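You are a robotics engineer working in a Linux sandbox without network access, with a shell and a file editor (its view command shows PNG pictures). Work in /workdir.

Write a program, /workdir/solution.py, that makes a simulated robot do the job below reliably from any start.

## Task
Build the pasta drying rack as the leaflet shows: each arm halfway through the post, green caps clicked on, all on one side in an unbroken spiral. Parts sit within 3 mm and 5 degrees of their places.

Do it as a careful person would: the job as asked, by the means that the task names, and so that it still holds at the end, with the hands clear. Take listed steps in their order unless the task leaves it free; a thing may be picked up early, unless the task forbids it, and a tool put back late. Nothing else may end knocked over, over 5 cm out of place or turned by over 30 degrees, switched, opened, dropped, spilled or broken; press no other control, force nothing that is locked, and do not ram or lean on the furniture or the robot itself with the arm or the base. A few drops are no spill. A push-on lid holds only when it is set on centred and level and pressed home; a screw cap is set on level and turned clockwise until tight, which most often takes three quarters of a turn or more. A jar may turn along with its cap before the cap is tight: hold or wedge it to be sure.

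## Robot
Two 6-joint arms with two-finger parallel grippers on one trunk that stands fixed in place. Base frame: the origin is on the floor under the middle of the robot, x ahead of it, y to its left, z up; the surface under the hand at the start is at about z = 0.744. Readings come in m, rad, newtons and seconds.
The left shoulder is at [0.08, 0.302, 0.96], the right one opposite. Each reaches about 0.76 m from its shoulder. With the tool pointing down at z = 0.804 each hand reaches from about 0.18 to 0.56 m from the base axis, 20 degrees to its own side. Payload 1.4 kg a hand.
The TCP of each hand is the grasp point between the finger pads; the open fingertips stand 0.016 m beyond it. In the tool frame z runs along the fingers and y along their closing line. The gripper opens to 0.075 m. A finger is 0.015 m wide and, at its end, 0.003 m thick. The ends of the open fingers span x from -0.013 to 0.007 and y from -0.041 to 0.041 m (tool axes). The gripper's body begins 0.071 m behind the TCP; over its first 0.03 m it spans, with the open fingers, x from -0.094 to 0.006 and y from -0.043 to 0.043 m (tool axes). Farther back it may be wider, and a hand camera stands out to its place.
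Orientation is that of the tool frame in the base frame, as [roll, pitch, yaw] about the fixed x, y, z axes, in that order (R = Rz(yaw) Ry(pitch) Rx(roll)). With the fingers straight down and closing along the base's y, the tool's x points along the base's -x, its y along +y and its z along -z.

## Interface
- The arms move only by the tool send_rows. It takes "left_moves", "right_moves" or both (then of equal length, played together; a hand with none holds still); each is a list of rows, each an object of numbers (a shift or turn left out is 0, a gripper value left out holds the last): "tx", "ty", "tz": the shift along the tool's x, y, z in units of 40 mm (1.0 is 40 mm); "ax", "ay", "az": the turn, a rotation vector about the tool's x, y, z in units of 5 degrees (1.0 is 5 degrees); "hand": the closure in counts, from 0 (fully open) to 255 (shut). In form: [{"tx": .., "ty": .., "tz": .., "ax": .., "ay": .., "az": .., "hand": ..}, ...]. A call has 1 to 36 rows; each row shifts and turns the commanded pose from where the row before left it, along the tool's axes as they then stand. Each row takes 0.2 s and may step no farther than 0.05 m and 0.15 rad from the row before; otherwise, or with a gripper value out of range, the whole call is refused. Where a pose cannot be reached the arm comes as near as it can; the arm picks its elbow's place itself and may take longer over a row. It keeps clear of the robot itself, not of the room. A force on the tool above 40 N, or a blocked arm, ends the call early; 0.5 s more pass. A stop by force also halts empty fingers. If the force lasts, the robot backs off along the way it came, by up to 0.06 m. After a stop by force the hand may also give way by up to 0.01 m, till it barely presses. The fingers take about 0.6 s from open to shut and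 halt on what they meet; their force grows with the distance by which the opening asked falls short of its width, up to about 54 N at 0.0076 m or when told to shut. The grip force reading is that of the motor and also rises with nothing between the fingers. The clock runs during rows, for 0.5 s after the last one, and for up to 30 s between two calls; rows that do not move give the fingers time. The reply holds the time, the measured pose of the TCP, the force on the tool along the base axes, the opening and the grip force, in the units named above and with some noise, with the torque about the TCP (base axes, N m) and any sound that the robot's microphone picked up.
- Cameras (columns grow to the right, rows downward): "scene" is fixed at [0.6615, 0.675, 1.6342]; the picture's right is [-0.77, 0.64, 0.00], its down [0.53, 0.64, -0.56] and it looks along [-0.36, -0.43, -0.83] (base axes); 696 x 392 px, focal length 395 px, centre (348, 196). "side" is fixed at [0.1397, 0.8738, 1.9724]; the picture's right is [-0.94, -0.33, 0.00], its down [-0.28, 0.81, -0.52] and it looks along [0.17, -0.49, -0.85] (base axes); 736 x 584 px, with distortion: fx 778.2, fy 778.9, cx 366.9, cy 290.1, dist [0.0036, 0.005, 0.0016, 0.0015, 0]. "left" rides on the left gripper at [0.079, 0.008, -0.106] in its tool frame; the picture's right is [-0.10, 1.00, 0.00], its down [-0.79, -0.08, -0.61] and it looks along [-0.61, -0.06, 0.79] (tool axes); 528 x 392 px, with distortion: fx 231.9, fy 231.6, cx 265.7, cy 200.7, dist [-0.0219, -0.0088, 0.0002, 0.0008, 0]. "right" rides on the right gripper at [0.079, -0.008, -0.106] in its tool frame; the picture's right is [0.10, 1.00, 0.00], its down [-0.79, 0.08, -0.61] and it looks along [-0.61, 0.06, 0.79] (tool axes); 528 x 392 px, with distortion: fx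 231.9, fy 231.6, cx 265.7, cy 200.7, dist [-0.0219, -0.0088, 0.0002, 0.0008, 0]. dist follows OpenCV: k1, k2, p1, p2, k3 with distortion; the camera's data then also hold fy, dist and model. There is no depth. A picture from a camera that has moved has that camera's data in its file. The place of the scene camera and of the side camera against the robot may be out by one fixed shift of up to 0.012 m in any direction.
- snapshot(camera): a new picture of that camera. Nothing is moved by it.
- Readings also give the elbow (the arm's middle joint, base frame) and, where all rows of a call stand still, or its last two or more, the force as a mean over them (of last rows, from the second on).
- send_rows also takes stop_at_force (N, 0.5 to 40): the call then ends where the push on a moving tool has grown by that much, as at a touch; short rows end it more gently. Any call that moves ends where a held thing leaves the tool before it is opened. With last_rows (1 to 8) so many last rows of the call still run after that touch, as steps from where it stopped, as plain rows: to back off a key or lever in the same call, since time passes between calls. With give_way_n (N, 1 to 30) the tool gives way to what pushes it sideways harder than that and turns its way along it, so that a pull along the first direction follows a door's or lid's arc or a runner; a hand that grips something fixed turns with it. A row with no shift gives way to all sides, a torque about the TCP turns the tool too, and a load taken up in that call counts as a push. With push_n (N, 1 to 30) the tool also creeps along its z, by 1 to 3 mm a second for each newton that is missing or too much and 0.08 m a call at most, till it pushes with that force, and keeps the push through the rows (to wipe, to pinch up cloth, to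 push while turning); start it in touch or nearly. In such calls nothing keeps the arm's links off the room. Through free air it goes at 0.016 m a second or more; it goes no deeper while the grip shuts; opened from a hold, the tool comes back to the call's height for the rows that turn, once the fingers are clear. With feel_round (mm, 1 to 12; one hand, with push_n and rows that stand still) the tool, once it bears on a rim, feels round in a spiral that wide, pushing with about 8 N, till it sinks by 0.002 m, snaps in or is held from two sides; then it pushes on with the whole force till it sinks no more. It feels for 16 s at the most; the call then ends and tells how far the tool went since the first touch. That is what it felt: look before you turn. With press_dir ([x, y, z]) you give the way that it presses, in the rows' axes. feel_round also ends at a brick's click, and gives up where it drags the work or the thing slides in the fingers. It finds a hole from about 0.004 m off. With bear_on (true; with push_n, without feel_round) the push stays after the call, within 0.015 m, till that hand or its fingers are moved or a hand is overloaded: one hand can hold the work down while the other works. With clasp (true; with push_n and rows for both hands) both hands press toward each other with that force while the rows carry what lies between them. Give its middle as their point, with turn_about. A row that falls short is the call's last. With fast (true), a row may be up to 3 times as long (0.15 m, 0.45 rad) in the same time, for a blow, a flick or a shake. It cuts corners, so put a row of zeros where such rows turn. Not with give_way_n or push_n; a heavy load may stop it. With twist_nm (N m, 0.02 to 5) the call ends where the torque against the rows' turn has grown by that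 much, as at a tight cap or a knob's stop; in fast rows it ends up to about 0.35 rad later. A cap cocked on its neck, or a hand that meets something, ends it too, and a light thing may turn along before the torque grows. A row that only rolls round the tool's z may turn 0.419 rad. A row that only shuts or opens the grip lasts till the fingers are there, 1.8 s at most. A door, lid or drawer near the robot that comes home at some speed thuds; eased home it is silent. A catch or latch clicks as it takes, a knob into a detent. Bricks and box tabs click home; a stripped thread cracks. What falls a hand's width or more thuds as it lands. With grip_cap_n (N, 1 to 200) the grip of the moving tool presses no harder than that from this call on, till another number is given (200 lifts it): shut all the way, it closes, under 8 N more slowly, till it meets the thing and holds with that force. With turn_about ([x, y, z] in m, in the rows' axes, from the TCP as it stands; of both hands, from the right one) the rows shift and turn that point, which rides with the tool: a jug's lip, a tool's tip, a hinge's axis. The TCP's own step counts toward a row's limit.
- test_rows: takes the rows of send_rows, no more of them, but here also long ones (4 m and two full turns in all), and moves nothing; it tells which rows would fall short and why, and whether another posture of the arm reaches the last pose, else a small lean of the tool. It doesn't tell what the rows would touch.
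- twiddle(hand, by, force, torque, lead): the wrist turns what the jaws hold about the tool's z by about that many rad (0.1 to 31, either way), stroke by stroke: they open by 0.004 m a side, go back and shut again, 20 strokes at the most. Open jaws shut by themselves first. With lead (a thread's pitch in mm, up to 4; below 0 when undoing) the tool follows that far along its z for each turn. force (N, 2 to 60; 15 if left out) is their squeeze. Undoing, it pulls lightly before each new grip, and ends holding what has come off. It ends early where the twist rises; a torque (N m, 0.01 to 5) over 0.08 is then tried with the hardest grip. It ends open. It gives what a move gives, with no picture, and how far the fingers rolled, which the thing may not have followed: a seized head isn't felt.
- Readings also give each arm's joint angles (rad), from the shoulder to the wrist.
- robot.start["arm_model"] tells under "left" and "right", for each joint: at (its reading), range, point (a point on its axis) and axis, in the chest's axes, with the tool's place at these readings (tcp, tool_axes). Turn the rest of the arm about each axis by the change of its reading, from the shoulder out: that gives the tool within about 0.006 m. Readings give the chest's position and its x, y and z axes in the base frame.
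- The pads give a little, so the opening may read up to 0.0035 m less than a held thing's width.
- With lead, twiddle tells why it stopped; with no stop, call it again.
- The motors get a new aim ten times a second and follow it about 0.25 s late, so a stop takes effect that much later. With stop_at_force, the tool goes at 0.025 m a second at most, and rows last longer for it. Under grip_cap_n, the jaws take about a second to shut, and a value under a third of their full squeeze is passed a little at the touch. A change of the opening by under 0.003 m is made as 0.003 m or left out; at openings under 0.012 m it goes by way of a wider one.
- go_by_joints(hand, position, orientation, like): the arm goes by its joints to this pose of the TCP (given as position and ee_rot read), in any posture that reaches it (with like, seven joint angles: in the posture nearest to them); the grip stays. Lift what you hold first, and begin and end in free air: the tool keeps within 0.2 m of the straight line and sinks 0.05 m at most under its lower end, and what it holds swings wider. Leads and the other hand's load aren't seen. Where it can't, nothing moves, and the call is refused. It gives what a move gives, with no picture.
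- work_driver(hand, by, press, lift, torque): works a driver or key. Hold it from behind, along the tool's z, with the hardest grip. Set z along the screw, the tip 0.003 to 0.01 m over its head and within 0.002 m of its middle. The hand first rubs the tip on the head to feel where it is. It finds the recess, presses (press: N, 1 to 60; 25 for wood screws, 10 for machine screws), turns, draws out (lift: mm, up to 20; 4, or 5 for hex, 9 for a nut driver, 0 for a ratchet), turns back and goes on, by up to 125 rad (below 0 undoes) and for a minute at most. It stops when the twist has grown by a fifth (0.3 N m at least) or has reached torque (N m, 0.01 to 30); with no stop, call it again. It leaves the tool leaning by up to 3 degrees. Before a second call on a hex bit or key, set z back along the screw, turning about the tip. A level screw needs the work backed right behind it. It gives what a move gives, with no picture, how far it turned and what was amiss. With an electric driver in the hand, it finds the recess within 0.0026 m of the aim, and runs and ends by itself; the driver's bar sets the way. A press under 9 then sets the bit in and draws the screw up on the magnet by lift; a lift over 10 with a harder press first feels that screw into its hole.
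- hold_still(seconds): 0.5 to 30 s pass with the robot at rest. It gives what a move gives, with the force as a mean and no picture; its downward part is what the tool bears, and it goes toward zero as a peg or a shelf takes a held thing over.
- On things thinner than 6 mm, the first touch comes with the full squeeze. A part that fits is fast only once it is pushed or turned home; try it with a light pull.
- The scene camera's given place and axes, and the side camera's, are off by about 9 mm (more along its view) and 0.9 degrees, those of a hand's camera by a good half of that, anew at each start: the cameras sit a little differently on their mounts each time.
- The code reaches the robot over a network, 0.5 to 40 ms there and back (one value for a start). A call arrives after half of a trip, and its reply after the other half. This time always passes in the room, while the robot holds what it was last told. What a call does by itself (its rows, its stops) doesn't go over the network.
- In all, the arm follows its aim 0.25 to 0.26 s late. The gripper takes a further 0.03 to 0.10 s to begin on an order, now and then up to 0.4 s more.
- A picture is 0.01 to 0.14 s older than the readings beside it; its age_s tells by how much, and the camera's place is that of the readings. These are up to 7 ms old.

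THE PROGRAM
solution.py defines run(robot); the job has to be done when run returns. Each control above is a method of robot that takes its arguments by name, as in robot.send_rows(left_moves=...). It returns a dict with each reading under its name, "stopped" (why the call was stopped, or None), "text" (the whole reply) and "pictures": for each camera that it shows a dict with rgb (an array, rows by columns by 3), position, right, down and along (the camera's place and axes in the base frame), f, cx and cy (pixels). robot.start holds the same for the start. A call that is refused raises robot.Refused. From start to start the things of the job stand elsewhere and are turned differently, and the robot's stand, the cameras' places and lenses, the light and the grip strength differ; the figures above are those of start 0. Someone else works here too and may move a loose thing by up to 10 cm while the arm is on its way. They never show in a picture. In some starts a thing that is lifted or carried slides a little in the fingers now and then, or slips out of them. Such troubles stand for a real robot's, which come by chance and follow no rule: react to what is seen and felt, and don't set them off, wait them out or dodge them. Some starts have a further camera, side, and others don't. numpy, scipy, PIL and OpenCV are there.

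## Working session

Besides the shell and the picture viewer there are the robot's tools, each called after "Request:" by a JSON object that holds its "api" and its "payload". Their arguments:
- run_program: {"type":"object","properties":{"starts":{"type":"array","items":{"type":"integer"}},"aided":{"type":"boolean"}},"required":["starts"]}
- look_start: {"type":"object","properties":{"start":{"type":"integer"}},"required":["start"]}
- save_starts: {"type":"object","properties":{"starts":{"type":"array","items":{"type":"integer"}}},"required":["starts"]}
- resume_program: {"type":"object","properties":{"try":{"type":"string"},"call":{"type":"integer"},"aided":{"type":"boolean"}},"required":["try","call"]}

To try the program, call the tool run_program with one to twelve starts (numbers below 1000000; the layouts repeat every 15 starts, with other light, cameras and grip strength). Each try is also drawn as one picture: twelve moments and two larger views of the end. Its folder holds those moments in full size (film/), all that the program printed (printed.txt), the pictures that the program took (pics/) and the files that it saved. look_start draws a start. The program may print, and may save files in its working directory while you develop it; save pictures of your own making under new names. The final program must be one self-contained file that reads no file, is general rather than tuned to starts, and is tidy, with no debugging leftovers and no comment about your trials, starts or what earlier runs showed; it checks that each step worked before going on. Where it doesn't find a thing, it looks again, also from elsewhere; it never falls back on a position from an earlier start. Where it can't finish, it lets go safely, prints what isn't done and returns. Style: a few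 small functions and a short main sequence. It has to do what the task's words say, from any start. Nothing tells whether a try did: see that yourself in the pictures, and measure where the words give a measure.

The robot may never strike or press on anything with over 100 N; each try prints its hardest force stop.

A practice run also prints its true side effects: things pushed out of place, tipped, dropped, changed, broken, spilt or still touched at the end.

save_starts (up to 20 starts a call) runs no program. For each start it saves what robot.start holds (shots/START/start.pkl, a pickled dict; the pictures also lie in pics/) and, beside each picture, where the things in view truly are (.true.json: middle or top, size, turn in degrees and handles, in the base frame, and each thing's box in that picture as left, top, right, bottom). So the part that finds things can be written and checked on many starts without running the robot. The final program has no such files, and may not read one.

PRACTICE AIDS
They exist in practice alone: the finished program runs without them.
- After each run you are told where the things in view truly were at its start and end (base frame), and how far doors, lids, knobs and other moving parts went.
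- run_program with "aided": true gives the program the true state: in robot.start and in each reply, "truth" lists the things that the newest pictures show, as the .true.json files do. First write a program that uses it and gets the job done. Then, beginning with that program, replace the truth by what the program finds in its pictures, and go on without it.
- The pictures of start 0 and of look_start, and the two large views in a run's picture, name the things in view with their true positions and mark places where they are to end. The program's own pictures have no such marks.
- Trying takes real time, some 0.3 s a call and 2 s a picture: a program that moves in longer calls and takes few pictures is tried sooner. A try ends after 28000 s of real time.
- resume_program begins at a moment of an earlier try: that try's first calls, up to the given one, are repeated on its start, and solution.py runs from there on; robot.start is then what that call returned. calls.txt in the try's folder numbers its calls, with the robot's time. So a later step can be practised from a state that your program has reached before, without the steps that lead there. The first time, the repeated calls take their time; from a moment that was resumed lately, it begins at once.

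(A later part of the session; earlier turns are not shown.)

```bash
cd /workdir && cat src/i_handling.py src/j_post.py
```

```text
# ---------------------------------------------------------------- taking and letting go

OPENING, POST_OPENING = 0.044, 0.068
OTHER = {LEFT: RIGHT, RIGHT: LEFT}


def opening(name):
    return POST_OPENING if name == "post" else OPENING


def best_of(options, merit, what, enough=0.02):
    """The option with the most merit beyond its cost; options come as (cost, option)."""
    best, best_value = None, -np.inf
    for cost, option in sorted(options, key=lambda pair: pair[0]):
        if enough - cost <= best_value:
            break
        value = min(merit(option), enough)
        if value > 0.003 and value - cost > best_value:
            best, best_value = option, value - cost
            note = round(value / MM), round(cost / MM)  # DEV
    if best is None:
        raise NoWay("no way to " + what)
    LOG('  best', what, note)  # DEV
    return best


def best_roll(space, poses, what, enough=0.02):
    """The roll of a round thing, in degrees, that makes the tool poses which depend on it easiest."""
    rolls = [(-0.004 * leeway(space.limb.angles(poses(roll)[0])), roll) for roll in range(0, 360, 10)]
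    return best_of(rolls, lambda roll: space.merit(*poses(roll)), what, enough)


def rod_grasp(along, pitch, roll, pinch=PINCH / 2):
    """A tool pose, in a rod's frame, that pinches it so far along it, leaning toward its far end."""
    return pose(along * MM * Z, roll * DEG * Z) @ pose(turn=pitch * DEG * Y) @ pose(-pinch)


def from_the_top(T):
    """The roll, in degrees, with which a grasp comes down on a rod that has this pose."""
    return heading(-T[2, :2]) / DEG


def holding(world, hand, name, grasp):
    """The world as it would be with this thing in the hand."""
    world = world.copy()
    world.put(name, hand, inv(grasp))
    return world


def tool_for(world, hand, name, wanted):
    """The tool pose that gives the thing in the hand the wanted pose."""
    return wanted @ inv(world[name]) @ world[hand]


def later_space(rig, hand, world, width=OPENING):
    """The room for the open hand, leaving aside its load and the other arm, which will make way."""
    return rig.space(hand, world=world, width=width, without=[*world.parts(hand), *world.bodies(OTHER[hand] + " foot")])


def picking_merit(space, T):
    return space.merit(raised(T, 0.008), backed(T), raised(T))


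def take_hold(rig, hand, name, grasp):
    """Shuts the fingers on a thing, looking on the way whether it is still in its place."""
    world, planned = rig.world, rig.world[name] @ grasp
    rig.grip(hand, opening(name))
    for moved in (2, 1):
        rig.travel(hand, backed(world[name] @ grasp))
        rig.check(hand, [name], moved, if_in_view=True)
        if norm(offset(planned, world[name] @ grasp)[:3]) > 0.02:
            raise Setback(name + " has moved")
        if norm(offset(world[hand], backed(world[name] @ grasp))[:3]) < 0.012:
            break
    rig.glide(hand, backed(world[name] @ grasp, 0.025), speed=0.05)
    rig.check(hand, [name], 0.5, if_in_view=True)
    rig.glide(hand, world[name] @ grasp, speed=0.05)
    rig.settle(hand, world[name] @ grasp, world[name] @ grasp, (2, 1, 1.5))
    if not EMPTY < rig.grip(hand, 0) < (2 * (POST_RADIUS if name == "post" else CAP_RADIUS) + 2) * MM:
        raise Setback(f"the {hand} fingers did not get hold of {name}")


def centre_in_fingers(world, hand, name):
    """Takes in that the pads hold a round thing squarely and midway between them."""
    world.attach(name, hand)
    world.loosen(name, spread((0.7, 2, 0.7), (2, 1, 2)), about=world[hand] @ pose(PINCH))
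    held = inv(world[hand]) @ world[name]
    axis = held[:3, 2]
    pinched = held[:3, 3] + axis * ((PINCH - held[:3, 3]) @ axis)
    squared = pose(pinched * [1, 0, 1], np.cross(axis, unit(axis * [1, 0, 1]))) @ pose(-pinched)
    world.constrain(name, hand, world[hand] @ squared @ held, spread((99, 0.3, 99), (0.3, 99, 99)),
                    world[hand] @ pose(pinched, np.arctan2(axis[0], axis[2]) * Y))


def pick(rig, hand, name, grasp):
    """Takes a thing off the table or its rest."""
    park(rig, OTHER[hand])
    take_hold(rig, hand, name, grasp)
    rig.world.frames[name].seat, rig.taken_from[name] = None, rig.world[name]
    centre_in_fingers(rig.world, hand, name)
    withdraw(rig, hand, raised(rig.world[hand]))


def withdraw(rig, hand, T):
    rig.limbs[hand].refuge = T
    rig.glide(hand, T)


def let_go(rig, hand):
    """Eases any push, opens the fingers and draws them back."""
    world, limb, name = rig.world, rig.limbs[hand], rig.held(hand)
    if limb.push[1].any() or not limb.aim_known:
        rig.glide(hand, world[hand], push=TOUCHING)
    if name:
        rig.release(name)
    rig.grip(hand, POST_OPENING if limb.width > 0.03 else OPENING)
    withdraw(rig, hand, backed(world[hand]))


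def feel_in(rig, hand, camera, target, entry, tip, depth, force):
    """Dabs the held thing at an opening until it goes in; there its frame tip meets the target's frame entry."""
    world, name = rig.world, rig.held(hand)
    for attempt in range(12):
        aside = 0.7 * np.sqrt(max(attempt - 2, 0)) * np.array([np.cos(2.4 * attempt), np.sin(2.4 * attempt), 0])

        def tool(deep, twist=0):
            place = pose((aside + deep * Z) * MM, twist * DEG * Z)
            return tool_for(world, hand, name, world[target] @ entry @ place @ inv(tip))

        rig.limbs[hand].refuge = tool(-25)
        rig.glide(hand, tool(-5))
        rig.check(camera, [name, target], 1.5 if attempt else 0.5)
        rig.settle(hand, tool(-3), world[target] @ entry, (0.8, 0.8, 2))
        before = offset(world[target] @ entry, world[name] @ tip)  # DEV
        rig.glide(hand, tool(3), push=TOUCHING)
        touch = offset(world[target] @ entry, world[name] @ tip)  # DEV
        push = (world[name] @ tip)[:3, 3], force * (world[target] @ entry)[:3, 2]
        rig.glide(hand, tool(3, 3), tool((3 + depth) / 2, -3), tool(depth), push=push)
        blind = offset(world[target] @ entry, world[name] @ tip)  # DEV
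        rig.check(camera, [name, target], 3)
        reached = offset(world[target] @ entry, world[name] @ tip)
        LOG('   dab', before[:3] / MM, touch[:3] / MM, blind[:3] / MM, reached / spread(1, 1))  # DEV
        if reached[2] > 3.5 * MM and norm(reached[:2]) < 6 * MM:
            return
    raise Setback(f"{name} and {target} did not go together")


def meetings(rig, grasps):
    """Tool poses for both hands, with their costs, in which they have these grasps of one rod in front of the chest."""
    def tools(hand, place):
        poses = [place @ pose(turn=roll * DEG * Z) @ grasps[hand] for roll in range(0, 360, 15)]
        return [(-0.006 * slack, T) for T in poses if (slack := leeway(rig.limbs[hand].angles(T))) > 0.1]

    middle = pose(-(grasps[LEFT][2, 3] + grasps[RIGHT][2, 3]) / 2 * Z)
    for x, z, slope in itertools.product((0.38, 0.33), (0.97, 1.05, 1.13), (0, -35, 35, -70, 70)):
        place = pose([x, 0, z], (slope + 90 * np.sign(grasps[RIGHT][2, 3] - grasps[LEFT][2, 3])) * DEG * X) @ middle
        for (left_cost, left), (right_cost, right) in itertools.product(tools(LEFT, place), tools(RIGHT, place)):
            yield 0.01 * (z - x) + 5e-5 * abs(slope) + left_cost + right_cost, {LEFT: left, RIGHT: right}


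def hand_over(rig, giver, *grasps):
    """Passes a rod from one hand to the other, which takes it with one of these grasps, from whichever side suits."""
    world, name, taker = rig.world, rig.held(giver), OTHER[giver]
    held, spaces = inv(world[name]) @ world[giver], {hand: later_space(rig, hand, world, opening(name)) for hand in HANDS}

    def merit(option):
        poses = {hand: (T, backed(T)) for hand, T in option[1].items()}
        left, right = (Group(spaces[hand].swept(*poses[hand])) for hand in HANDS)
        apart = left.gap(right, ROOMY) - 0.015
        return apart > 0 and min(apart, loaded.merit(poses[giver][0]) / 2, *(spaces[hand].merit(*poses[hand]) for hand in HANDS))

    def taking(roll):
        T = world[name] @ pose(turn=roll * DEG * Z) @ grasp
        return T, backed(T)

    park(rig, taker)
    loaded = rig.space(giver)
    options = [(cost, (grasp, tools)) for grasp in grasps for cost, tools in meetings(rig, {giver: held, taker: grasp})]
    grasp, tools = best_of(options, merit, "hand over " + name, 0.018)
    rig.travel(giver, tools[giver])
    rig.check(giver, [name], 3)
    roll = best_roll(rig.space(taker, width=opening(name)), taking, "take over " + name)
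    take_hold(rig, taker, name, pose(turn=roll * DEG * Z) @ grasp)
    centre_in_fingers(world, taker, name)
    let_go(rig, giver)
    park(rig, giver)


def bare_places(rig, name, stance, near, barred=False):
    """Poses, with their costs, in which a thing can rest on a bare part of the table near a point."""
    world = rig.world
    busy = grown(footprint(world.bodies("table").values()) | ~rig.terrain.bare, 0.025) | barred
    spots = GRID[::4, ::4][~busy[::4, ::4]]
    places = [(0.03 * norm(spot - near), world["table"] @ pose([*spot, 0], turn * DEG * Z) @ stance)
              for spot in spots[np.argsort(norm(spots - near, axis=1))[:300]] for turn in range(0, 360, 15)]
    return [(cost, T) for cost, T in places if not busy[cells(apply(T, world.frames[name].shape.points))].any()]


def put_down(rig, hand, places):
    """Sets the held thing down in the best of these places."""
    world, limb, name = rig.world, rig.limbs[hand], rig.held(hand)
    space, grasp = rig.space(hand, width=opening(name), without=[name]), inv(world[name]) @ world[hand]
    places = [(cost + 0.002 * np.abs(limb.angles(place @ grasp)[4:]).sum(), place) for cost, place in places]
    place = best_of(places, lambda place: picking_merit(space, place @ grasp), "put down " + name, 0.007)
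    rig.travel(hand, tool_for(world, hand, name, raised(place)))
    rig.check(hand, [name], 3)
    rig.glide(hand, tool_for(world, hand, name, raised(place, 0.008)))
    rig.glide(hand, tool_for(world, hand, name, raised(place, -0.003)), speed=0.02, push=TOUCHING)
    rests = inv(world["table"]) @ place
    rests[:2, 3] = world[name][:2, 3]
    world.put(name, "table", rests)
    let_go(rig, hand)
    rig.check(hand, [name], 4)


def put_back(rig, hand):
    """Returns the held thing to where it was taken from."""
    place = rig.taken_from[rig.held(hand)]
    put_down(rig, hand, [(0, place @ pose(turn=roll * DEG * Z)) for roll in range(0, 360, 15)])
# ---------------------------------------------------------------- the post

POST_PINCH = np.array([-0.004, 0, -0.001])
TENON_TIP = pose(-TENON_LENGTH * MM * Z, np.pi * X)
PLAY_IN_SOCKET = spread((0.4, 0.4, 0.5), (0.8, 0.8, 2))
RACK_RADIUS = np.sqrt(2) * BASE_HALF * MM
HANDY_SPOT, HANDY_HEADING = np.array([0.48, 0.01]), 78 * DEG


def hole(k):
    """The pose that arm k is to have in the post's frame."""
    return pose(HOLE_HEIGHTS[k] * MM * Z, HOLE_TURNS[k] * Z) @ LYING


def hole_heading(post, k):
    return heading((post @ hole(k))[:3, 2])


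def over_socket(quarter, gap=-TENON_LENGTH):
    return pose((TENON_LENGTH + gap) * MM * Z, quarter * np.pi / 2 * Z)


def stand_post(world, quarter):
    """Takes in that the post stands in the base; of its two like sides, the one to the left is to have the caps."""
    quarter += 2 * (not -35 * DEG < hole_heading(world["base"] @ over_socket(quarter), 0) < 145 * DEG)
    world.put("post", "base", over_socket(quarter), PLAY_IN_SOCKET)
    world.seat("post", "base", over_socket(quarter), PLAY_IN_SOCKET)


def holes_shown(world, picture, roll):
    """How clearly the post's holes show where it would have them if it were rolled by so many degrees."""
    post, camera = world["post"] @ pose(turn=roll * DEG * Z), world[picture.camera]
    mouths = np.array([post @ hole(k) @ pose(turn=end * X) @ pose((POST_RADIUS + 0.5) * MM * Z)
                       for k in range(6) for end in (0, np.pi)])
    points, eye = mouths[:, :3, 3], camera[:3, 3]
    pixels = np.array([picture.project(apply(inv(camera), points + step * post[:3, 2])) for step in (0, -0.012, 0.012)])
    seen = picture.holds(pixels[0]) & (np.sum(unit(eye - points) * mouths[:, :3, 2], axis=1) > 0.5) & ~world.hidden(eye, points)
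    middle, *beside = sample(picture.light, pixels)
    contrast = (norm(beside - middle, axis=2) / norm(beside, axis=2)).min(0)
    return np.sum(np.minimum(contrast, 0.5)[seen] - 0.2)


def roll_post_to_its_holes(world, picture):
    """The outline hardly tells how the post is rolled; the dark mouths of its holes do."""
    seated = "post" in world.on("base")
    scores = {roll: holes_shown(world, picture, roll) - 0.15 * (roll % 90 > 0) for roll in range(0, 180, 90 if seated else 5)}
    roll = max(scores, key=scores.get)
    LOG('   holes', roll, round(scores[roll], 2), round(scores[0], 2), round(scores[90], 2))  # DEV
    if scores[roll] > max(scores[0], 0) + 0.3:
        if seated:
            stand_post(world, round(heading(world.frames["post"].local[:3, 0]) / (np.pi / 2)) + 1)
        else:
            world.relabel("post", pose(turn=roll * DEG * Z))
            world.loosen("post", spread(0, 5 * Z))


def seating_poses(world, grasp, quarter):
    over, home = (world["base"] @ over_socket(quarter, gap) @ grasp for gap in (25, -TENON_LENGTH))
    return over, home, backed(home)


def seating_merit(rig, hand, grasp):
    room = later_space(rig, hand, holding(rig.world, hand, "post", grasp), POST_OPENING)
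    return max(room.merit(*seating_poses(rig.world, grasp, quarter)) for quarter in range(4))


def take_post(rig):
    """Takes the post, if it can be done with a grasp that can also seat it."""
    world, spaces = rig.world, {hand: rig.space(hand, width=POST_OPENING) for hand in HANDS}

    def merit_now(option):
        return picking_merit(spaces[option[0]], world["post"] @ option[1])

    def merit(option):
        return merit_now(option) > 0 and min(merit_now(option), seating_merit(rig, *option) - 0.004)

    options = [((abs(along - 140) + abs(pitch - 95) + 50 * (hand == RIGHT)) * 1e-4,
                (hand, rod_grasp(along, pitch, from_the_top(world["post"]), POST_PINCH)))
               for hand in HANDS for along in (100, 115, 130, 145, 160) for pitch in range(45, 121, 5)]
    world.loosen("post", spread(0, 3 * Z))
    try:
        hand, grasp = best_of(options, merit, "take the post", 0.012)
    except NoWay:
        hand, grasp = best_of(options, merit_now, "take the post", 0.012)
    pick(rig, hand, "post", grasp)


def seat_post(rig, hand):
    world, room, watcher = rig.world, later_space(rig, hand, rig.world, POST_OPENING), OTHER[hand]
    grasp = inv(world["post"]) @ world[hand]
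    quarters = [(0.005 * abs(wrap(hole_heading(world["base"] @ over_socket(quarter), 0) - HANDY_HEADING, np.pi)), quarter)
                for quarter in range(4)]

    def merit(quarter):
        now = room.merit(*seating_poses(world, grasp, quarter))
        return now > 0 and min(now, max(first_arm_merit(rig, quarter), 0.0035))

    def tool(gap):
        return tool_for(world, hand, "post", world["base"] @ over_socket(quarter, gap))

    quarter = best_of(quarters, merit, "seat the post", 0.025)
    rig.travel(hand, tool(25))
    rig.check(hand, ["post"], 4)
    eyes, way = [], rig.space(hand).swept(*seating_poses(world, grasp, quarter))
    for gap in (10, 6):
        eyes = [rig.look_from(watcher, "post", [TENON_TIP[:3, 3]], pitches=(22, 35, 50), earlier=eyes, reserved=way)]
        rig.check(watcher, ["base", "post"], 0.3)
        rig.glide(hand, tool(gap))
    feel_in(rig, hand, watcher, "base", over_socket(quarter, 0) @ TENON_TIP, TENON_TIP, depth=3, force=2.5)
    for force in (0, 10, 0):
        rig.glide(hand, tool(-TENON_LENGTH), speed=0.04, push=(apply(world[hand], POST_PINCH), -force * Z))
    stand_post(world, quarter)
    let_go(rig, hand)
    world.loosen("post", spread(4 * Z, 0))
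    fit(world, rig.picture(watcher), ["base", "post"])
    LOG('post miss', offset(over_socket(quarter), world.frames["post"].local) / spread(1, 1))  # DEV


def mount_post(rig):
    """Seats the post; a hand that cannot do so with the grasp that it has passes it to the other."""
    world = rig.world
    if "post" in world.on("table"):
        take_post(rig)
    for _ in range(3):
        hand = world.frames["post"].parent
        if hand in HANDS:
            grasp = inv(world["post"]) @ world[hand]
            if seating_merit(rig, hand, grasp) > 0.004:
                seat_post(rig, hand)
            else:
                hand_over(rig, hand, rod_grasp(*((125, 92) if grasp[2, 3] > 0.18 else (240, 115)), 0, POST_PINCH))
    if "post" not in world.on("base"):
        raise Setback("the post is not in the base")
    park(rig, RIGHT)


def work_spot(rig):
    """The nearest place between the arms where the rack has room to turn."""
    world = rig.world
    others = [body for name, body in world.bodies("table").items() if name not in CAPS + ["post"] + world.parts("base")]
    room = distance_to(footprint(others) | (rig.terrain.height > 0.025)) - RACK_RADIUS
    cost = np.maximum(norm(GRID - HANDY_SPOT, axis=2), 0.04) + 0.3 * norm(GRID - world["base"][:2, 3], axis=2)
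    cost += 8 * np.maximum(0.012 - room, 0) + 8 * np.maximum(0.115 - rig.terrain.inland, 0)
    LOG('spot', GRID.reshape(-1, 2)[cost.argmin()] / MM, round(room.flat[cost.argmin()] / MM), round(rig.terrain.inland.flat[cost.argmin()] / MM))  # DEV
    return GRID.reshape(-1, 2)[cost.argmin()]


def racks_ground(rig):
    """The cells that the base slides over, and those that the finished rack screens from the left arm."""
    way = hull(footprint([(BASE, pose([*share * (rig.spot - rig.world["base"][:2, 3]), 0]) @ rig.world["base"])
                          for share in (0, 1)]))
    rays, rack = GRID - FOOT[LEFT][:2, 3], rig.spot - FOOT[LEFT][:2, 3]
    nearest = unit(rays) * np.clip(unit(rays) @ rack, 0, norm(rays, axis=2))[..., None]
    return grown(way, 0.025) | (norm(nearest - rack, axis=2) < 0.19)


def hold_post(rig, *shifts):
    """Grips the standing post low down, in a way that allows for these shifts."""
    world, space = rig.world, rig.space(LEFT, width=POST_OPENING)
    free = rig.space(LEFT, width=POST_OPENING, without=world.parts("base"))

    def merit(grasp):
        T = world["post"] @ grasp
        later = [free.merit(pose(shift) @ T, pose(shift) @ backed(T)) for shift in shifts]
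        return min([space.merit(T, backed(T, 0.025), backed(T)), *later])

    facing = heading(apply(inv(world["post"]), FOOT[LEFT][:3, 3])) / DEG + 180
    grasps = [(along * 1e-4 + abs(aside) * 4e-5, rod_grasp(along, 90 + pitch, facing + aside, POST_PINCH))
              for along, pitch in ((45, 35), (60, 28), (80, 20), (100, 12)) for aside in range(-60, 61, 15)]
    take_hold(rig, LEFT, "post", best_of(grasps, merit, "hold the post", 0.014))


def slide_rack(rig):
    """Slides the rack by its post to where both hands can work on it."""
    world = rig.world
    if norm(rig.spot - world["base"][:2, 3]) < 0.012:
        return
    hold_post(rig, np.r_[rig.spot - world["base"][:2, 3], 0])
    for _ in range(4):
        way, pinch = np.r_[rig.spot - world["base"][:2, 3], 0], apply(world[LEFT], POST_PINCH)
        LOG('slide', way / MM)  # DEV
        if norm(way) < 0.008:
            break
        rig.glide(LEFT, pose(way) @ world[LEFT], speed=0.06, push=(pinch, 8 * unit(way)))
        rig.glide(LEFT, world[LEFT], push=TOUCHING)
        move_rack(world, apply(world[LEFT], POST_PINCH) - pinch, 0)
        rig.check(LEFT, ["post", "base"], 5)
    let_go(rig, LEFT)
    rig.check(LEFT, ["post", "base"], 2)


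def move_rack(world, shift, turn):
    """Takes in that the rack has slid and turned on the table."""
    frame = world.frames["base"]
    frame.local, world.known = pose(shift * (X + Y)) @ frame.local @ pose(turn=turn * Z), {}
    return world
```

```bash
cd /workdir && cat src/k_arms.py src/m_main.py
```

```text
# ---------------------------------------------------------------- holding arms, turning the rack

HEAD, TAIL = -1, 1
CAP_SEAT = ARM_END - CAP_HALF
TURNING_FORCE, POST_ROCKS = 4.0, 1.3 * DEG


def end_grasps(world, arm, end):
    """Grasps of one end of an arm, with their costs."""
    flip = pose(turn=np.pi * X * (end == TAIL))
    along = CAP_SEAT if end == HEAD or world.on(arm) else ARM_TIP - 12
    top = from_the_top(world[arm] @ flip)
    return [((abs(roll) + 2 * abs(pitch - 55)) * 3e-5, flip @ rod_grasp(-along, pitch, top + roll))
            for pitch in range(25, 101, 15) for roll in range(-105, 106, 15)]


def holding_merit(space, T):
    return space.merit(T, backed(T))


def hold_end(rig, hand, arm, end, grasp=None):
    world, space = rig.world, rig.space(hand, width=OPENING)
    if grasp is None:
        grasp = best_of(end_grasps(world, arm, end), lambda grasp: holding_merit(space, world[arm] @ grasp),
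                        "hold " + arm, 0.011)
    name = world.on(arm)[0] if end == TAIL and world.on(arm) else arm
    take_hold(rig, hand, name, inv(world[name]) @ world[arm] @ grasp)


def off_centre(world, arm):
    """How far an arm has gone beyond the middle of its hole."""
    return offset(world["post"] @ world.frames[arm].seat[1], world[arm])[2]


def slide_arm(rig, hand, camera):
    """Slides the held arm to near the middle of its hole. Friction rocks the post, so it is led a little downhill."""
    world, arm = rig.world, rig.held(hand)
    level = unit(world[arm][:3, 2] * (X + Y))

    def slide(way):
        goal, axis = off_centre(world, arm) + way, unit(level - np.sign(way) * POST_ROCKS * Z)
        middle = (world["post"] @ world.frames[arm].seat[1])[:3, 3]
        motion = pose(middle + goal * axis, np.cross(world[arm][:3, 2], axis)) @ pose(-world[arm][:3, 3])
        rig.glide(hand, motion @ world[hand], speed=0.05, push=TOUCHING)
        rig.check(camera, ["post", arm], 2)
        LOG('  thread', round(goal / MM), offset(world["post"] @ world.frames[arm].seat[1], world[arm]) / spread(1, 1))  # DEV
        return abs(off_centre(world, arm) - goal) < 0.01

    for _ in range(14):
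        way = np.clip(-off_centre(world, arm), -0.031, 0.031)
        if abs(way) < 0.006:
            return
        if not slide(way):
            slide(-0.01 * np.sign(way))
    raise Setback(arm + " is stuck in the post")


def watch(rig, hand, arm):
    """The camera with which to watch a hand slide an arm: that of the other hand, if it can get a view."""
    world, home = rig.world, pose(-off_centre(rig.world, arm) * rig.world[arm][:3, 2]) @ rig.world[hand]
    with contextlib.suppress(NoWay):
        rig.look_from(OTHER[hand], arm, [-0.07 * Z, 0.135 * Z], distances=(0.25, 0.3), pitches=(20, 35, 50),
                      reserved=rig.space(hand).swept(backed(world[hand]), home, backed(home)))
        return OTHER[hand]
    LOG('  best', 'NO VIEW ' + arm, (0, 0))  # DEV
    return hand


def centre_and_let_go(rig, hand, arm, moved):
    """Slides the arm that a hand has hold of to the middle of its hole."""
    world, camera = rig.world, watch(rig, hand, arm)
    rig.check(camera, [arm, "post"], moved)
    world.attach(arm, hand)
    slide_arm(rig, hand, camera)
    for attempt in range(6):
        LOG('  centre', round(off_centre(world, arm) / MM, 1))  # DEV
        if abs(off_centre(world, arm)) < (0.7 + 0.1 * attempt) * MM:
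            break
        rig.settle(hand, pose(-off_centre(world, arm) * world[arm][:3, 2]) @ world[hand], world[arm], (4, 4, 0.5))
        rig.check(camera, [arm, "post"])
    let_go(rig, hand)
    rig.check(camera, [arm, "post"])
    LOG('  centre end', round(off_centre(world, arm) / MM, 1))  # DEV


def centre_arm(rig, arm):
    """Takes a threaded arm by the handiest end and centres it."""
    ways = sorted(itertools.product(HANDS, (HEAD, TAIL)),
                  key=lambda way: norm(apply(rig.world[arm], way[1] * 0.13 * Z) - FOOT[way[0]][:3, 3]))
    for hand, end in ways:
        with contextlib.suppress(NoWay):
            hold_end(rig, hand, arm, end)
            break
    else:
        raise NoWay("no way to hold " + arm)
    centre_and_let_go(rig, hand, arm, moved=1)
    park(rig, *HANDS)


def plan_stroke(rig, turn):
    """The most of a turn that can be done at once: its angle, the arm, the left hand's end and both grasps."""
    world, count = rig.world, int(abs(turn) / (10 * DEG)) + 1
    stages = [move_rack(world.copy(), 0, turn * i / count) for i in range(count + 1)]
    spaces = {hand: [later_space(rig, hand, stage) for stage in stages] for hand in HANDS}

    def share(hand, arm, grasp):
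        merits = (holding_merit(space, stage[arm] @ grasp) for space, stage in zip(spaces[hand], stages))
        return (len(list(itertools.takewhile(lambda merit: merit > 0.01, merits))) - 1) / count

    def start(arm, end):
        return np.sign(turn) * wrap(heading(end * world[arm][:3, 2]) - np.pi / 2)

    strokes, ideal = [], -min(abs(turn) / 2, 40 * DEG)
    for arm, end in sorted(itertools.product(world.on("post"), (HEAD, TAIL)), key=lambda lever: abs(start(*lever) - ideal))[:3]:
        most = min(1, (75 * DEG - start(arm, end)) / abs(turn))
        with contextlib.suppress(NoWay):
            grasps = {hand: best_of(end_grasps(world, arm, end * SIDE[hand]), functools.partial(share, hand, arm),
                                    "turn the rack", most) for hand in HANDS}
            strokes.append((turn * min(most, *(share(hand, arm, grasps[hand]) for hand in HANDS)), arm, end, grasps))
            if strokes[-1][0] == turn:
                break
    if not strokes:
        raise NoWay("no way to turn the rack")
    return max(strokes, key=lambda stroke: abs(stroke[0]))


def swing(rig, turn, force):
    """Both hands, on the ends of an arm, go round the post and push along their way; gives how far they got."""
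    world, paths, pushes = rig.world, {}, {}
    before = np.array([apply(world[hand], PINCH / 2) for hand in HANDS])
    post, rows = world["post"][:3, 3], int(abs(turn) / (3.5 * DEG)) + 2
    for hand, pinch in zip(HANDS, before):
        path = rig.limbs[hand].line([pose(post, turn * (i + 1) / rows * Z) @ pose(-post) @ world[hand] for i in range(rows)])
        paths[hand] = [piece[-1] for piece in np.split(path, rows)]
        pushes[hand] = pinch, force * np.cross(Z, unit((pinch - post) * (X + Y)))
    rig.follow(paths, pushes)
    after = np.array([apply(world[hand], PINCH / 2) for hand in HANDS])
    turned = wrap(heading(after[0] - after[1]) - heading(before[0] - before[1]))
    move_rack(world, np.mean(after - before, axis=0), turned)
    LOG('  swing', round(turn / DEG, 1), round(turned / DEG, 1), np.mean(after - before, axis=0) / MM)  # DEV
    return turned


def turn_rack(rig, k, direction):
    """Turns the rack, with a hand on each end of an arm, until hole k points this way."""
    world = rig.world
    for tolerance in (4, 10, 10, 12, 12):
        turn = wrap(direction - hole_heading(world["post"], k))
        LOG('turn', round(turn / DEG))  # DEV
        if abs(turn) < tolerance * DEG:
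            return
        stroke, arm, end, grasps = plan_stroke(rig, turn)
        park(rig, RIGHT)
        for hand in HANDS:
            hold_end(rig, hand, arm, end * SIDE[hand], grasps[hand])
        slack = 3 * DEG * np.sign(stroke)
        left = stroke + slack
        for force in TURNING_FORCE * np.array([1, 1.3, 1.6]):
            if left / slack > 1:
                left -= swing(rig, left, force * np.sign(stroke))
        swing(rig, -slack, 0)
        let_go(rig, LEFT)
        centre_and_let_go(rig, RIGHT, arm, moved=5)
        park(rig, LEFT)
    raise Setback("the rack did not turn")


def facing(rig, k, window, directions, plan):
    """Makes a plan for work at hole k; the rack is turned first if the hole points badly or there is none."""
    if not rig.threaded:
        return plan()
    if not window[0] < hole_heading(rig.world["post"], k) / DEG < window[1]:
        turn_rack(rig, k, directions[0] * DEG)
    for direction in directions[1:]:
        with contextlib.suppress(NoWay):
            return plan()
        turn_rack(rig, k, direction * DEG)
    return plan()


# ---------------------------------------------------------------- threading arms

TIP = pose(ARM_TIP * MM * Z)
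THROUGH = ARM_TIP + POST_RADIUS
PLAY_IN_HOLE = spread((0.4, 0.4, 100), (1, 1, 1000))
ROLLS = sorted(range(-105, 106, 15), key=abs)
ARM_HOLDS = [(abs(pitch - 65) * 1e-4 + (along + CAP_SEAT) * 2e-4, (along, pitch))
             for along in (-CAP_SEAT, -62) for pitch in range(40, 101, 5)]
MAKESHIFT_HOLDS = (LEFT, 120), (RIGHT, -CAP_SEAT), (RIGHT, -62), (LEFT, 0), (RIGHT, 0), (RIGHT, 120), (LEFT, -CAP_SEAT)
BY_THE_TIP = pose(turn=np.pi * X) @ rod_grasp(-120, 55, 0), rod_grasp(120, 120, 0)
BY_THE_MIDDLE = pose(turn=np.pi * X) @ rod_grasp(0, 80, 0), rod_grasp(0, 90, 0)


def in_hole(k, depth, roll):
    return hole(k) @ pose((depth - THROUGH) * MM * Z, roll * DEG * Z)


def upright_roll(world, arm):
    """The roll in its hole with which the hand that holds an arm is right above it."""
    return -heading((inv(world[arm]) @ world[RIGHT])[:3, 2]) / DEG


def threading_poses(world, arm, k, roll):
    poses = [tool_for(world, RIGHT, arm, world["post"] @ in_hole(k, depth, roll)) for depth in (-25, 70, THROUGH)]
    return poses + [backed(poses[-1])]


def threading_merit(world, room, arm, k, grasp):
    later, head = holding(world, RIGHT, arm, grasp), room.above_ground(apply(world["post"] @ in_hole(k, -25, 0), ARM.points))
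    return min(head, max(room.merit(*threading_poses(later, arm, k, roll)) for roll in ROLLS))


def first_hole(world):
    """The rack cannot be turned until it has an arm, so that goes into the lowest hole that points a handy way."""
    return next((k for k in (0, 1) if hole_heading(world["post"], k) > 33 * DEG), 2)


def first_arm_merit(rig, quarter):
    """How much room the first arm would have, with the post in this quarter of its socket."""
    world = move_rack(rig.world.copy(), np.r_[rig.spot, 0] - rig.world["base"][:3, 3], 0)
    stand_post(world, quarter)
    room = later_space(rig, RIGHT, world)
    return max(threading_merit(world, room, ARMS[0], first_hole(world), rod_grasp(-CAP_SEAT, pitch, 0)) for pitch in (50, 65, 80))


def threading_grasp(rig, arm, k):
    merit = functools.partial(threading_merit, rig.world, later_space(rig, RIGHT, rig.world), arm, k)
    return best_of([(cost / 2, rod_grasp(*hold, 0)) for cost, hold in ARM_HOLDS], merit, "thread " + arm)


def plan_arm(rig, k):
    """The hand, the loose arm and the grasp that suit hole k best; if need be, the grasp is changed later."""
    world, spaces = rig.world, {hand: later_space(rig, hand, rig.world) for hand in HANDS}
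    loose = sorted(set(ARMS) - set(rig.threaded.values()),
                   key=lambda arm: (arm in world.on("arm rest"), norm(world[arm][:2, 3] - rig.spot)))
    later_merit = functools.cache(lambda *hold: threading_merit(world, spaces[RIGHT], loose[0], k, rod_grasp(*hold, 0)))

    def grasp(arm, along, pitch):
        low = apply(inv(world["table"]) @ world[arm], along * MM * Z)[2] < 0.014
        return rod_grasp(along, pitch, from_the_top(world[arm]), PINCH * (1.4 if low else 0.5))

    def merit_now(option):
        return 2 * picking_merit(spaces[option[0]], world[option[1]] @ grasp(*option[1:]))

    options = [(cost + 0.001 * i, (RIGHT, arm, *hold)) for i, arm in enumerate(loose) for cost, hold in ARM_HOLDS]
    try:
        option = best_of(options, lambda option: min(merit_now(option), later_merit(*option[2:])), "take an arm", 0.016)
    except NoWay:
        threading_grasp(rig, loose[0], k)
        options = [(0.002 * (i + j) + abs(pitch - 80) * 1e-4, (hand, arm, along, pitch)) for i, arm in enumerate(loose)
                   for j, (hand, along) in enumerate(MAKESHIFT_HOLDS) for pitch in range(40, 141, 10)]
        option = best_of(options, merit_now, "take an arm", 0.016)
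    return option[0], option[1], grasp(*option[1:])


def regrip_arm(rig, arm, k):
    """Passes an arm from hand to hand until the right one holds it as hole k needs."""
    world = rig.world
    for _ in range(4):
        hand = world.frames[arm].parent
        grasp = inv(world[arm]) @ world[hand]
        if hand == RIGHT and threading_merit(world, later_space(rig, RIGHT, world), arm, k, grasp) > 0.003 > grasp[2, 3]:
            return
        if hand == LEFT and grasp[2, 3] > -0.03:
            hand_over(rig, hand, threading_grasp(rig, arm, k))
        else:
            hand_over(rig, hand, *(BY_THE_TIP if grasp[2, 3] < 0.05 else BY_THE_MIDDLE))
    raise NoWay(f"no way to hold {arm} for threading")


def thread_arm(rig, k):
    world, arm, room = rig.world, rig.held(RIGHT), later_space(rig, RIGHT, rig.world)
    roll = best_of([(abs(roll) * 5e-5, upright_roll(world, arm) + roll) for roll in ROLLS],
                   lambda roll: room.merit(*threading_poses(world, arm, k, roll)), "thread " + arm, 0.03)

    def tool(depth):
        return tool_for(world, RIGHT, arm, world["post"] @ in_hole(k, depth, roll))

    park(rig, LEFT)
    rig.travel(RIGHT, tool(-25))
    rig.check(RIGHT, [arm], 3)
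    eyes, way = [], rig.space(RIGHT).swept(*threading_poses(world, arm, k, roll))
    for depth in (-12, -8):
        eyes = [rig.look_from(LEFT, arm, [TIP[:3, 3], 0.8 * TIP[:3, 3]], earlier=eyes, reserved=way)]
        rig.check(LEFT, ["post", arm], 0.2)
        rig.glide(RIGHT, tool(depth))
    feel_in(rig, RIGHT, LEFT, "post", in_hole(k, 0.5, roll) @ TIP, TIP, depth=11, force=0.5)
    rig.glide(RIGHT, tool(28), speed=0.05, push=TOUCHING)
    rig.check(LEFT, ["post", arm], 2)
    if norm(offset(world["post"] @ in_hole(k, 28, roll) @ TIP, world[arm] @ TIP)[:3]) > 0.012:
        raise Setback(arm + " is stuck in the mouth of its hole")
    rig.threaded[k], world.frames[arm].seat = arm, ("post", in_hole(k, THROUGH, roll), PLAY_IN_HOLE)
    slide_arm(rig, RIGHT, LEFT)
    let_go(rig, RIGHT)
    rig.check(LEFT, ["post", arm])
# ---------------------------------------------------------------- the job

def look_around(rig):
    survey(rig, AS_LAID_OUT, least_views=6)
    post = inv(rig.world["table"]) @ rig.world["post"]
    rig.world.put("post rest", "table", pose(apply(post, 0.132 * Z) * [1, 1, 0], heading(post[:3, 2]) * Z))
    park(rig, RIGHT)
    rig.spot = work_spot(rig)


def mount_arm(rig, k):
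    LOG('ARM', k, round(hole_heading(rig.world["post"], k) / DEG))  # DEV
    if k not in rig.threaded:
        if not set(map(rig.held, HANDS)) & set(ARMS):
            least = 60 if k + 1 in rig.threaded else 33
            window, directions = (least, 115), (max(least + 14, 47 + 30 * (k % 3)), 70, 90)
            pick(rig, *facing(rig, k, window, directions, lambda: plan_arm(rig, k)))
        arm, = set(map(rig.held, HANDS)) & set(ARMS)
        regrip_arm(rig, arm, k)
        fetch_far_caps(rig, arm, k)
        thread_arm(rig, k)
    park(rig, LEFT)
    if abs(off_centre(rig.world, rig.threaded[k])) > 0.012:
        centre_arm(rig, rig.threaded[k])


def mount_first_arm(rig):
    mount_arm(rig, min(rig.threaded, default=first_hole(rig.world)))


def measure_arms(rig):
    """Looks the rack over from both sides and places each arm along its hole by the mean of these views."""
    world, readings = rig.world, {arm: [] for arm in ARMS}
    for hand in HANDS:
        for tier in TIERS:
            ends = [apply(hole(k), end * ARM_END * MM * Z) for k in tier for end in (HEAD, TAIL)]
            with contextlib.suppress(NoWay):
                rig.look_from(hand, "post", ends, distances=(0.27, 0.32, 0.37), pitches=(10, 20, 30, 42))
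                picture = rig.check(hand, [rig.threaded[k] for k in tier], 2)
                for arm in ARMS:
                    share, seen = slid_to_fit(world, picture, arm, 5)
                    if share >= 0.5:
                        readings[arm].append((off_centre(seen, arm), seen.doubt(arm)[2] ** -2))
        park(rig, hand)
    for arm in ARMS:
        if not readings[arm]:
            raise Setback(arm + " did not show with its cap")
        values, weights = np.transpose(readings[arm])
        world.relabel(arm, pose((np.average(values, weights=weights) - off_centre(world, arm)) * Z))
    LOG('off', np.array([off_centre(world, rig.threaded[k]) for k in range(6)]) / MM, [len(r) for r in readings.values()])  # DEV


def true_up(rig):
    """Slides back any arm that has crept off centre."""
    for tolerance in (1.4, 1.6, 1.8, 2.0, 2.0):
        measure_arms(rig)
        astray = [arm for arm in ARMS if abs(off_centre(rig.world, arm)) > tolerance * MM]
        if not astray:
            return
        for arm in astray:
            centre_arm(rig, arm)
    raise Setback("not all arms are halfway through")


def free_hands(rig):
    """Draws the hands back from whatever they were at; loose parts stay in them."""
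    for hand in HANDS:
        limb, name = rig.limbs[hand], rig.held(hand)
        if limb.shut and (not name or rig.world.frames[name].seat):
            let_go(rig, hand)
        elif limb.refuge is not None:
            rig.glide(hand, limb.refuge, push=TOUCHING)


def recover(rig, thoroughly):
    """Frees the hands and looks where things are; if thoroughly, it also empties them and tidies up."""
    free_hands(rig)
    survey(rig, loose_things(rig.world), least_views=2 * thoroughly)
    if thoroughly and rig.spot is not None:
        for hand in filter(rig.held, HANDS):
            with contextlib.suppress(NoWay):
                put_back(rig, hand)
        gather_caps(rig)
        if rig.world.on("base") and norm(rig.spot - rig.world["base"][:2, 3]) > 0.025:
            slide_rack(rig)
        park(rig, *HANDS)


def persist(rig, step, *args):
    """Does a step; after a setback it looks round and tries again."""
    reason = None
    for attempt in range(TRIES):
        try:
            if reason:
                recover(rig, thoroughly=attempt > 2 or attempt > 1 and isinstance(reason, NoWay))
            return step(rig, *args)
        except (Setback, np.linalg.LinAlgError) as setback:
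            LOG('SETBACK', repr(setback), [f.name for f in __import__('traceback').extract_tb(setback.__traceback__)][1:])  # DEV
            reason = setback
    raise Setback(reason)


TRIES, TIERS = 6, ((0, 1, 2), (3, 4, 5))
STEPS = [(look_around,), (gather_caps,), (mount_post,), (slide_rack,), (mount_first_arm,),
         *((mount_arm, k) for k in (0, 1, 2)), *((mount_cap, k) for k in (2, 1, 0)),
         *((mount_arm, k) for k in (3, 4, 5)), *((mount_cap, k) for k in (5, 4, 3)), (true_up,)]


def clear_hands(rig):
    """Puts back whatever the hands still hold and takes them out of the way, as far as that can be done."""
    with contextlib.suppress(Setback):
        free_hands(rig)
    for hand in HANDS:
        with contextlib.suppress(Setback):
            if rig.held(hand):
                put_back(rig, hand)
        with contextlib.suppress(Setback):
            park(rig, hand)


def run(robot):
    rig, to_do = Rig(robot), list(STEPS)
    try:
        while to_do:
            persist(rig, *to_do[0])
            to_do.pop(0)
        print("The rack is built.")
    except Setback as setback:
        print(f"Gave up: {setback}.")
        print("Not done:", ", ".join(" ".join([*step.__name__.split("_"), *map(str, args)]) for step, *args in to_do))
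    clear_hands(rig)
```

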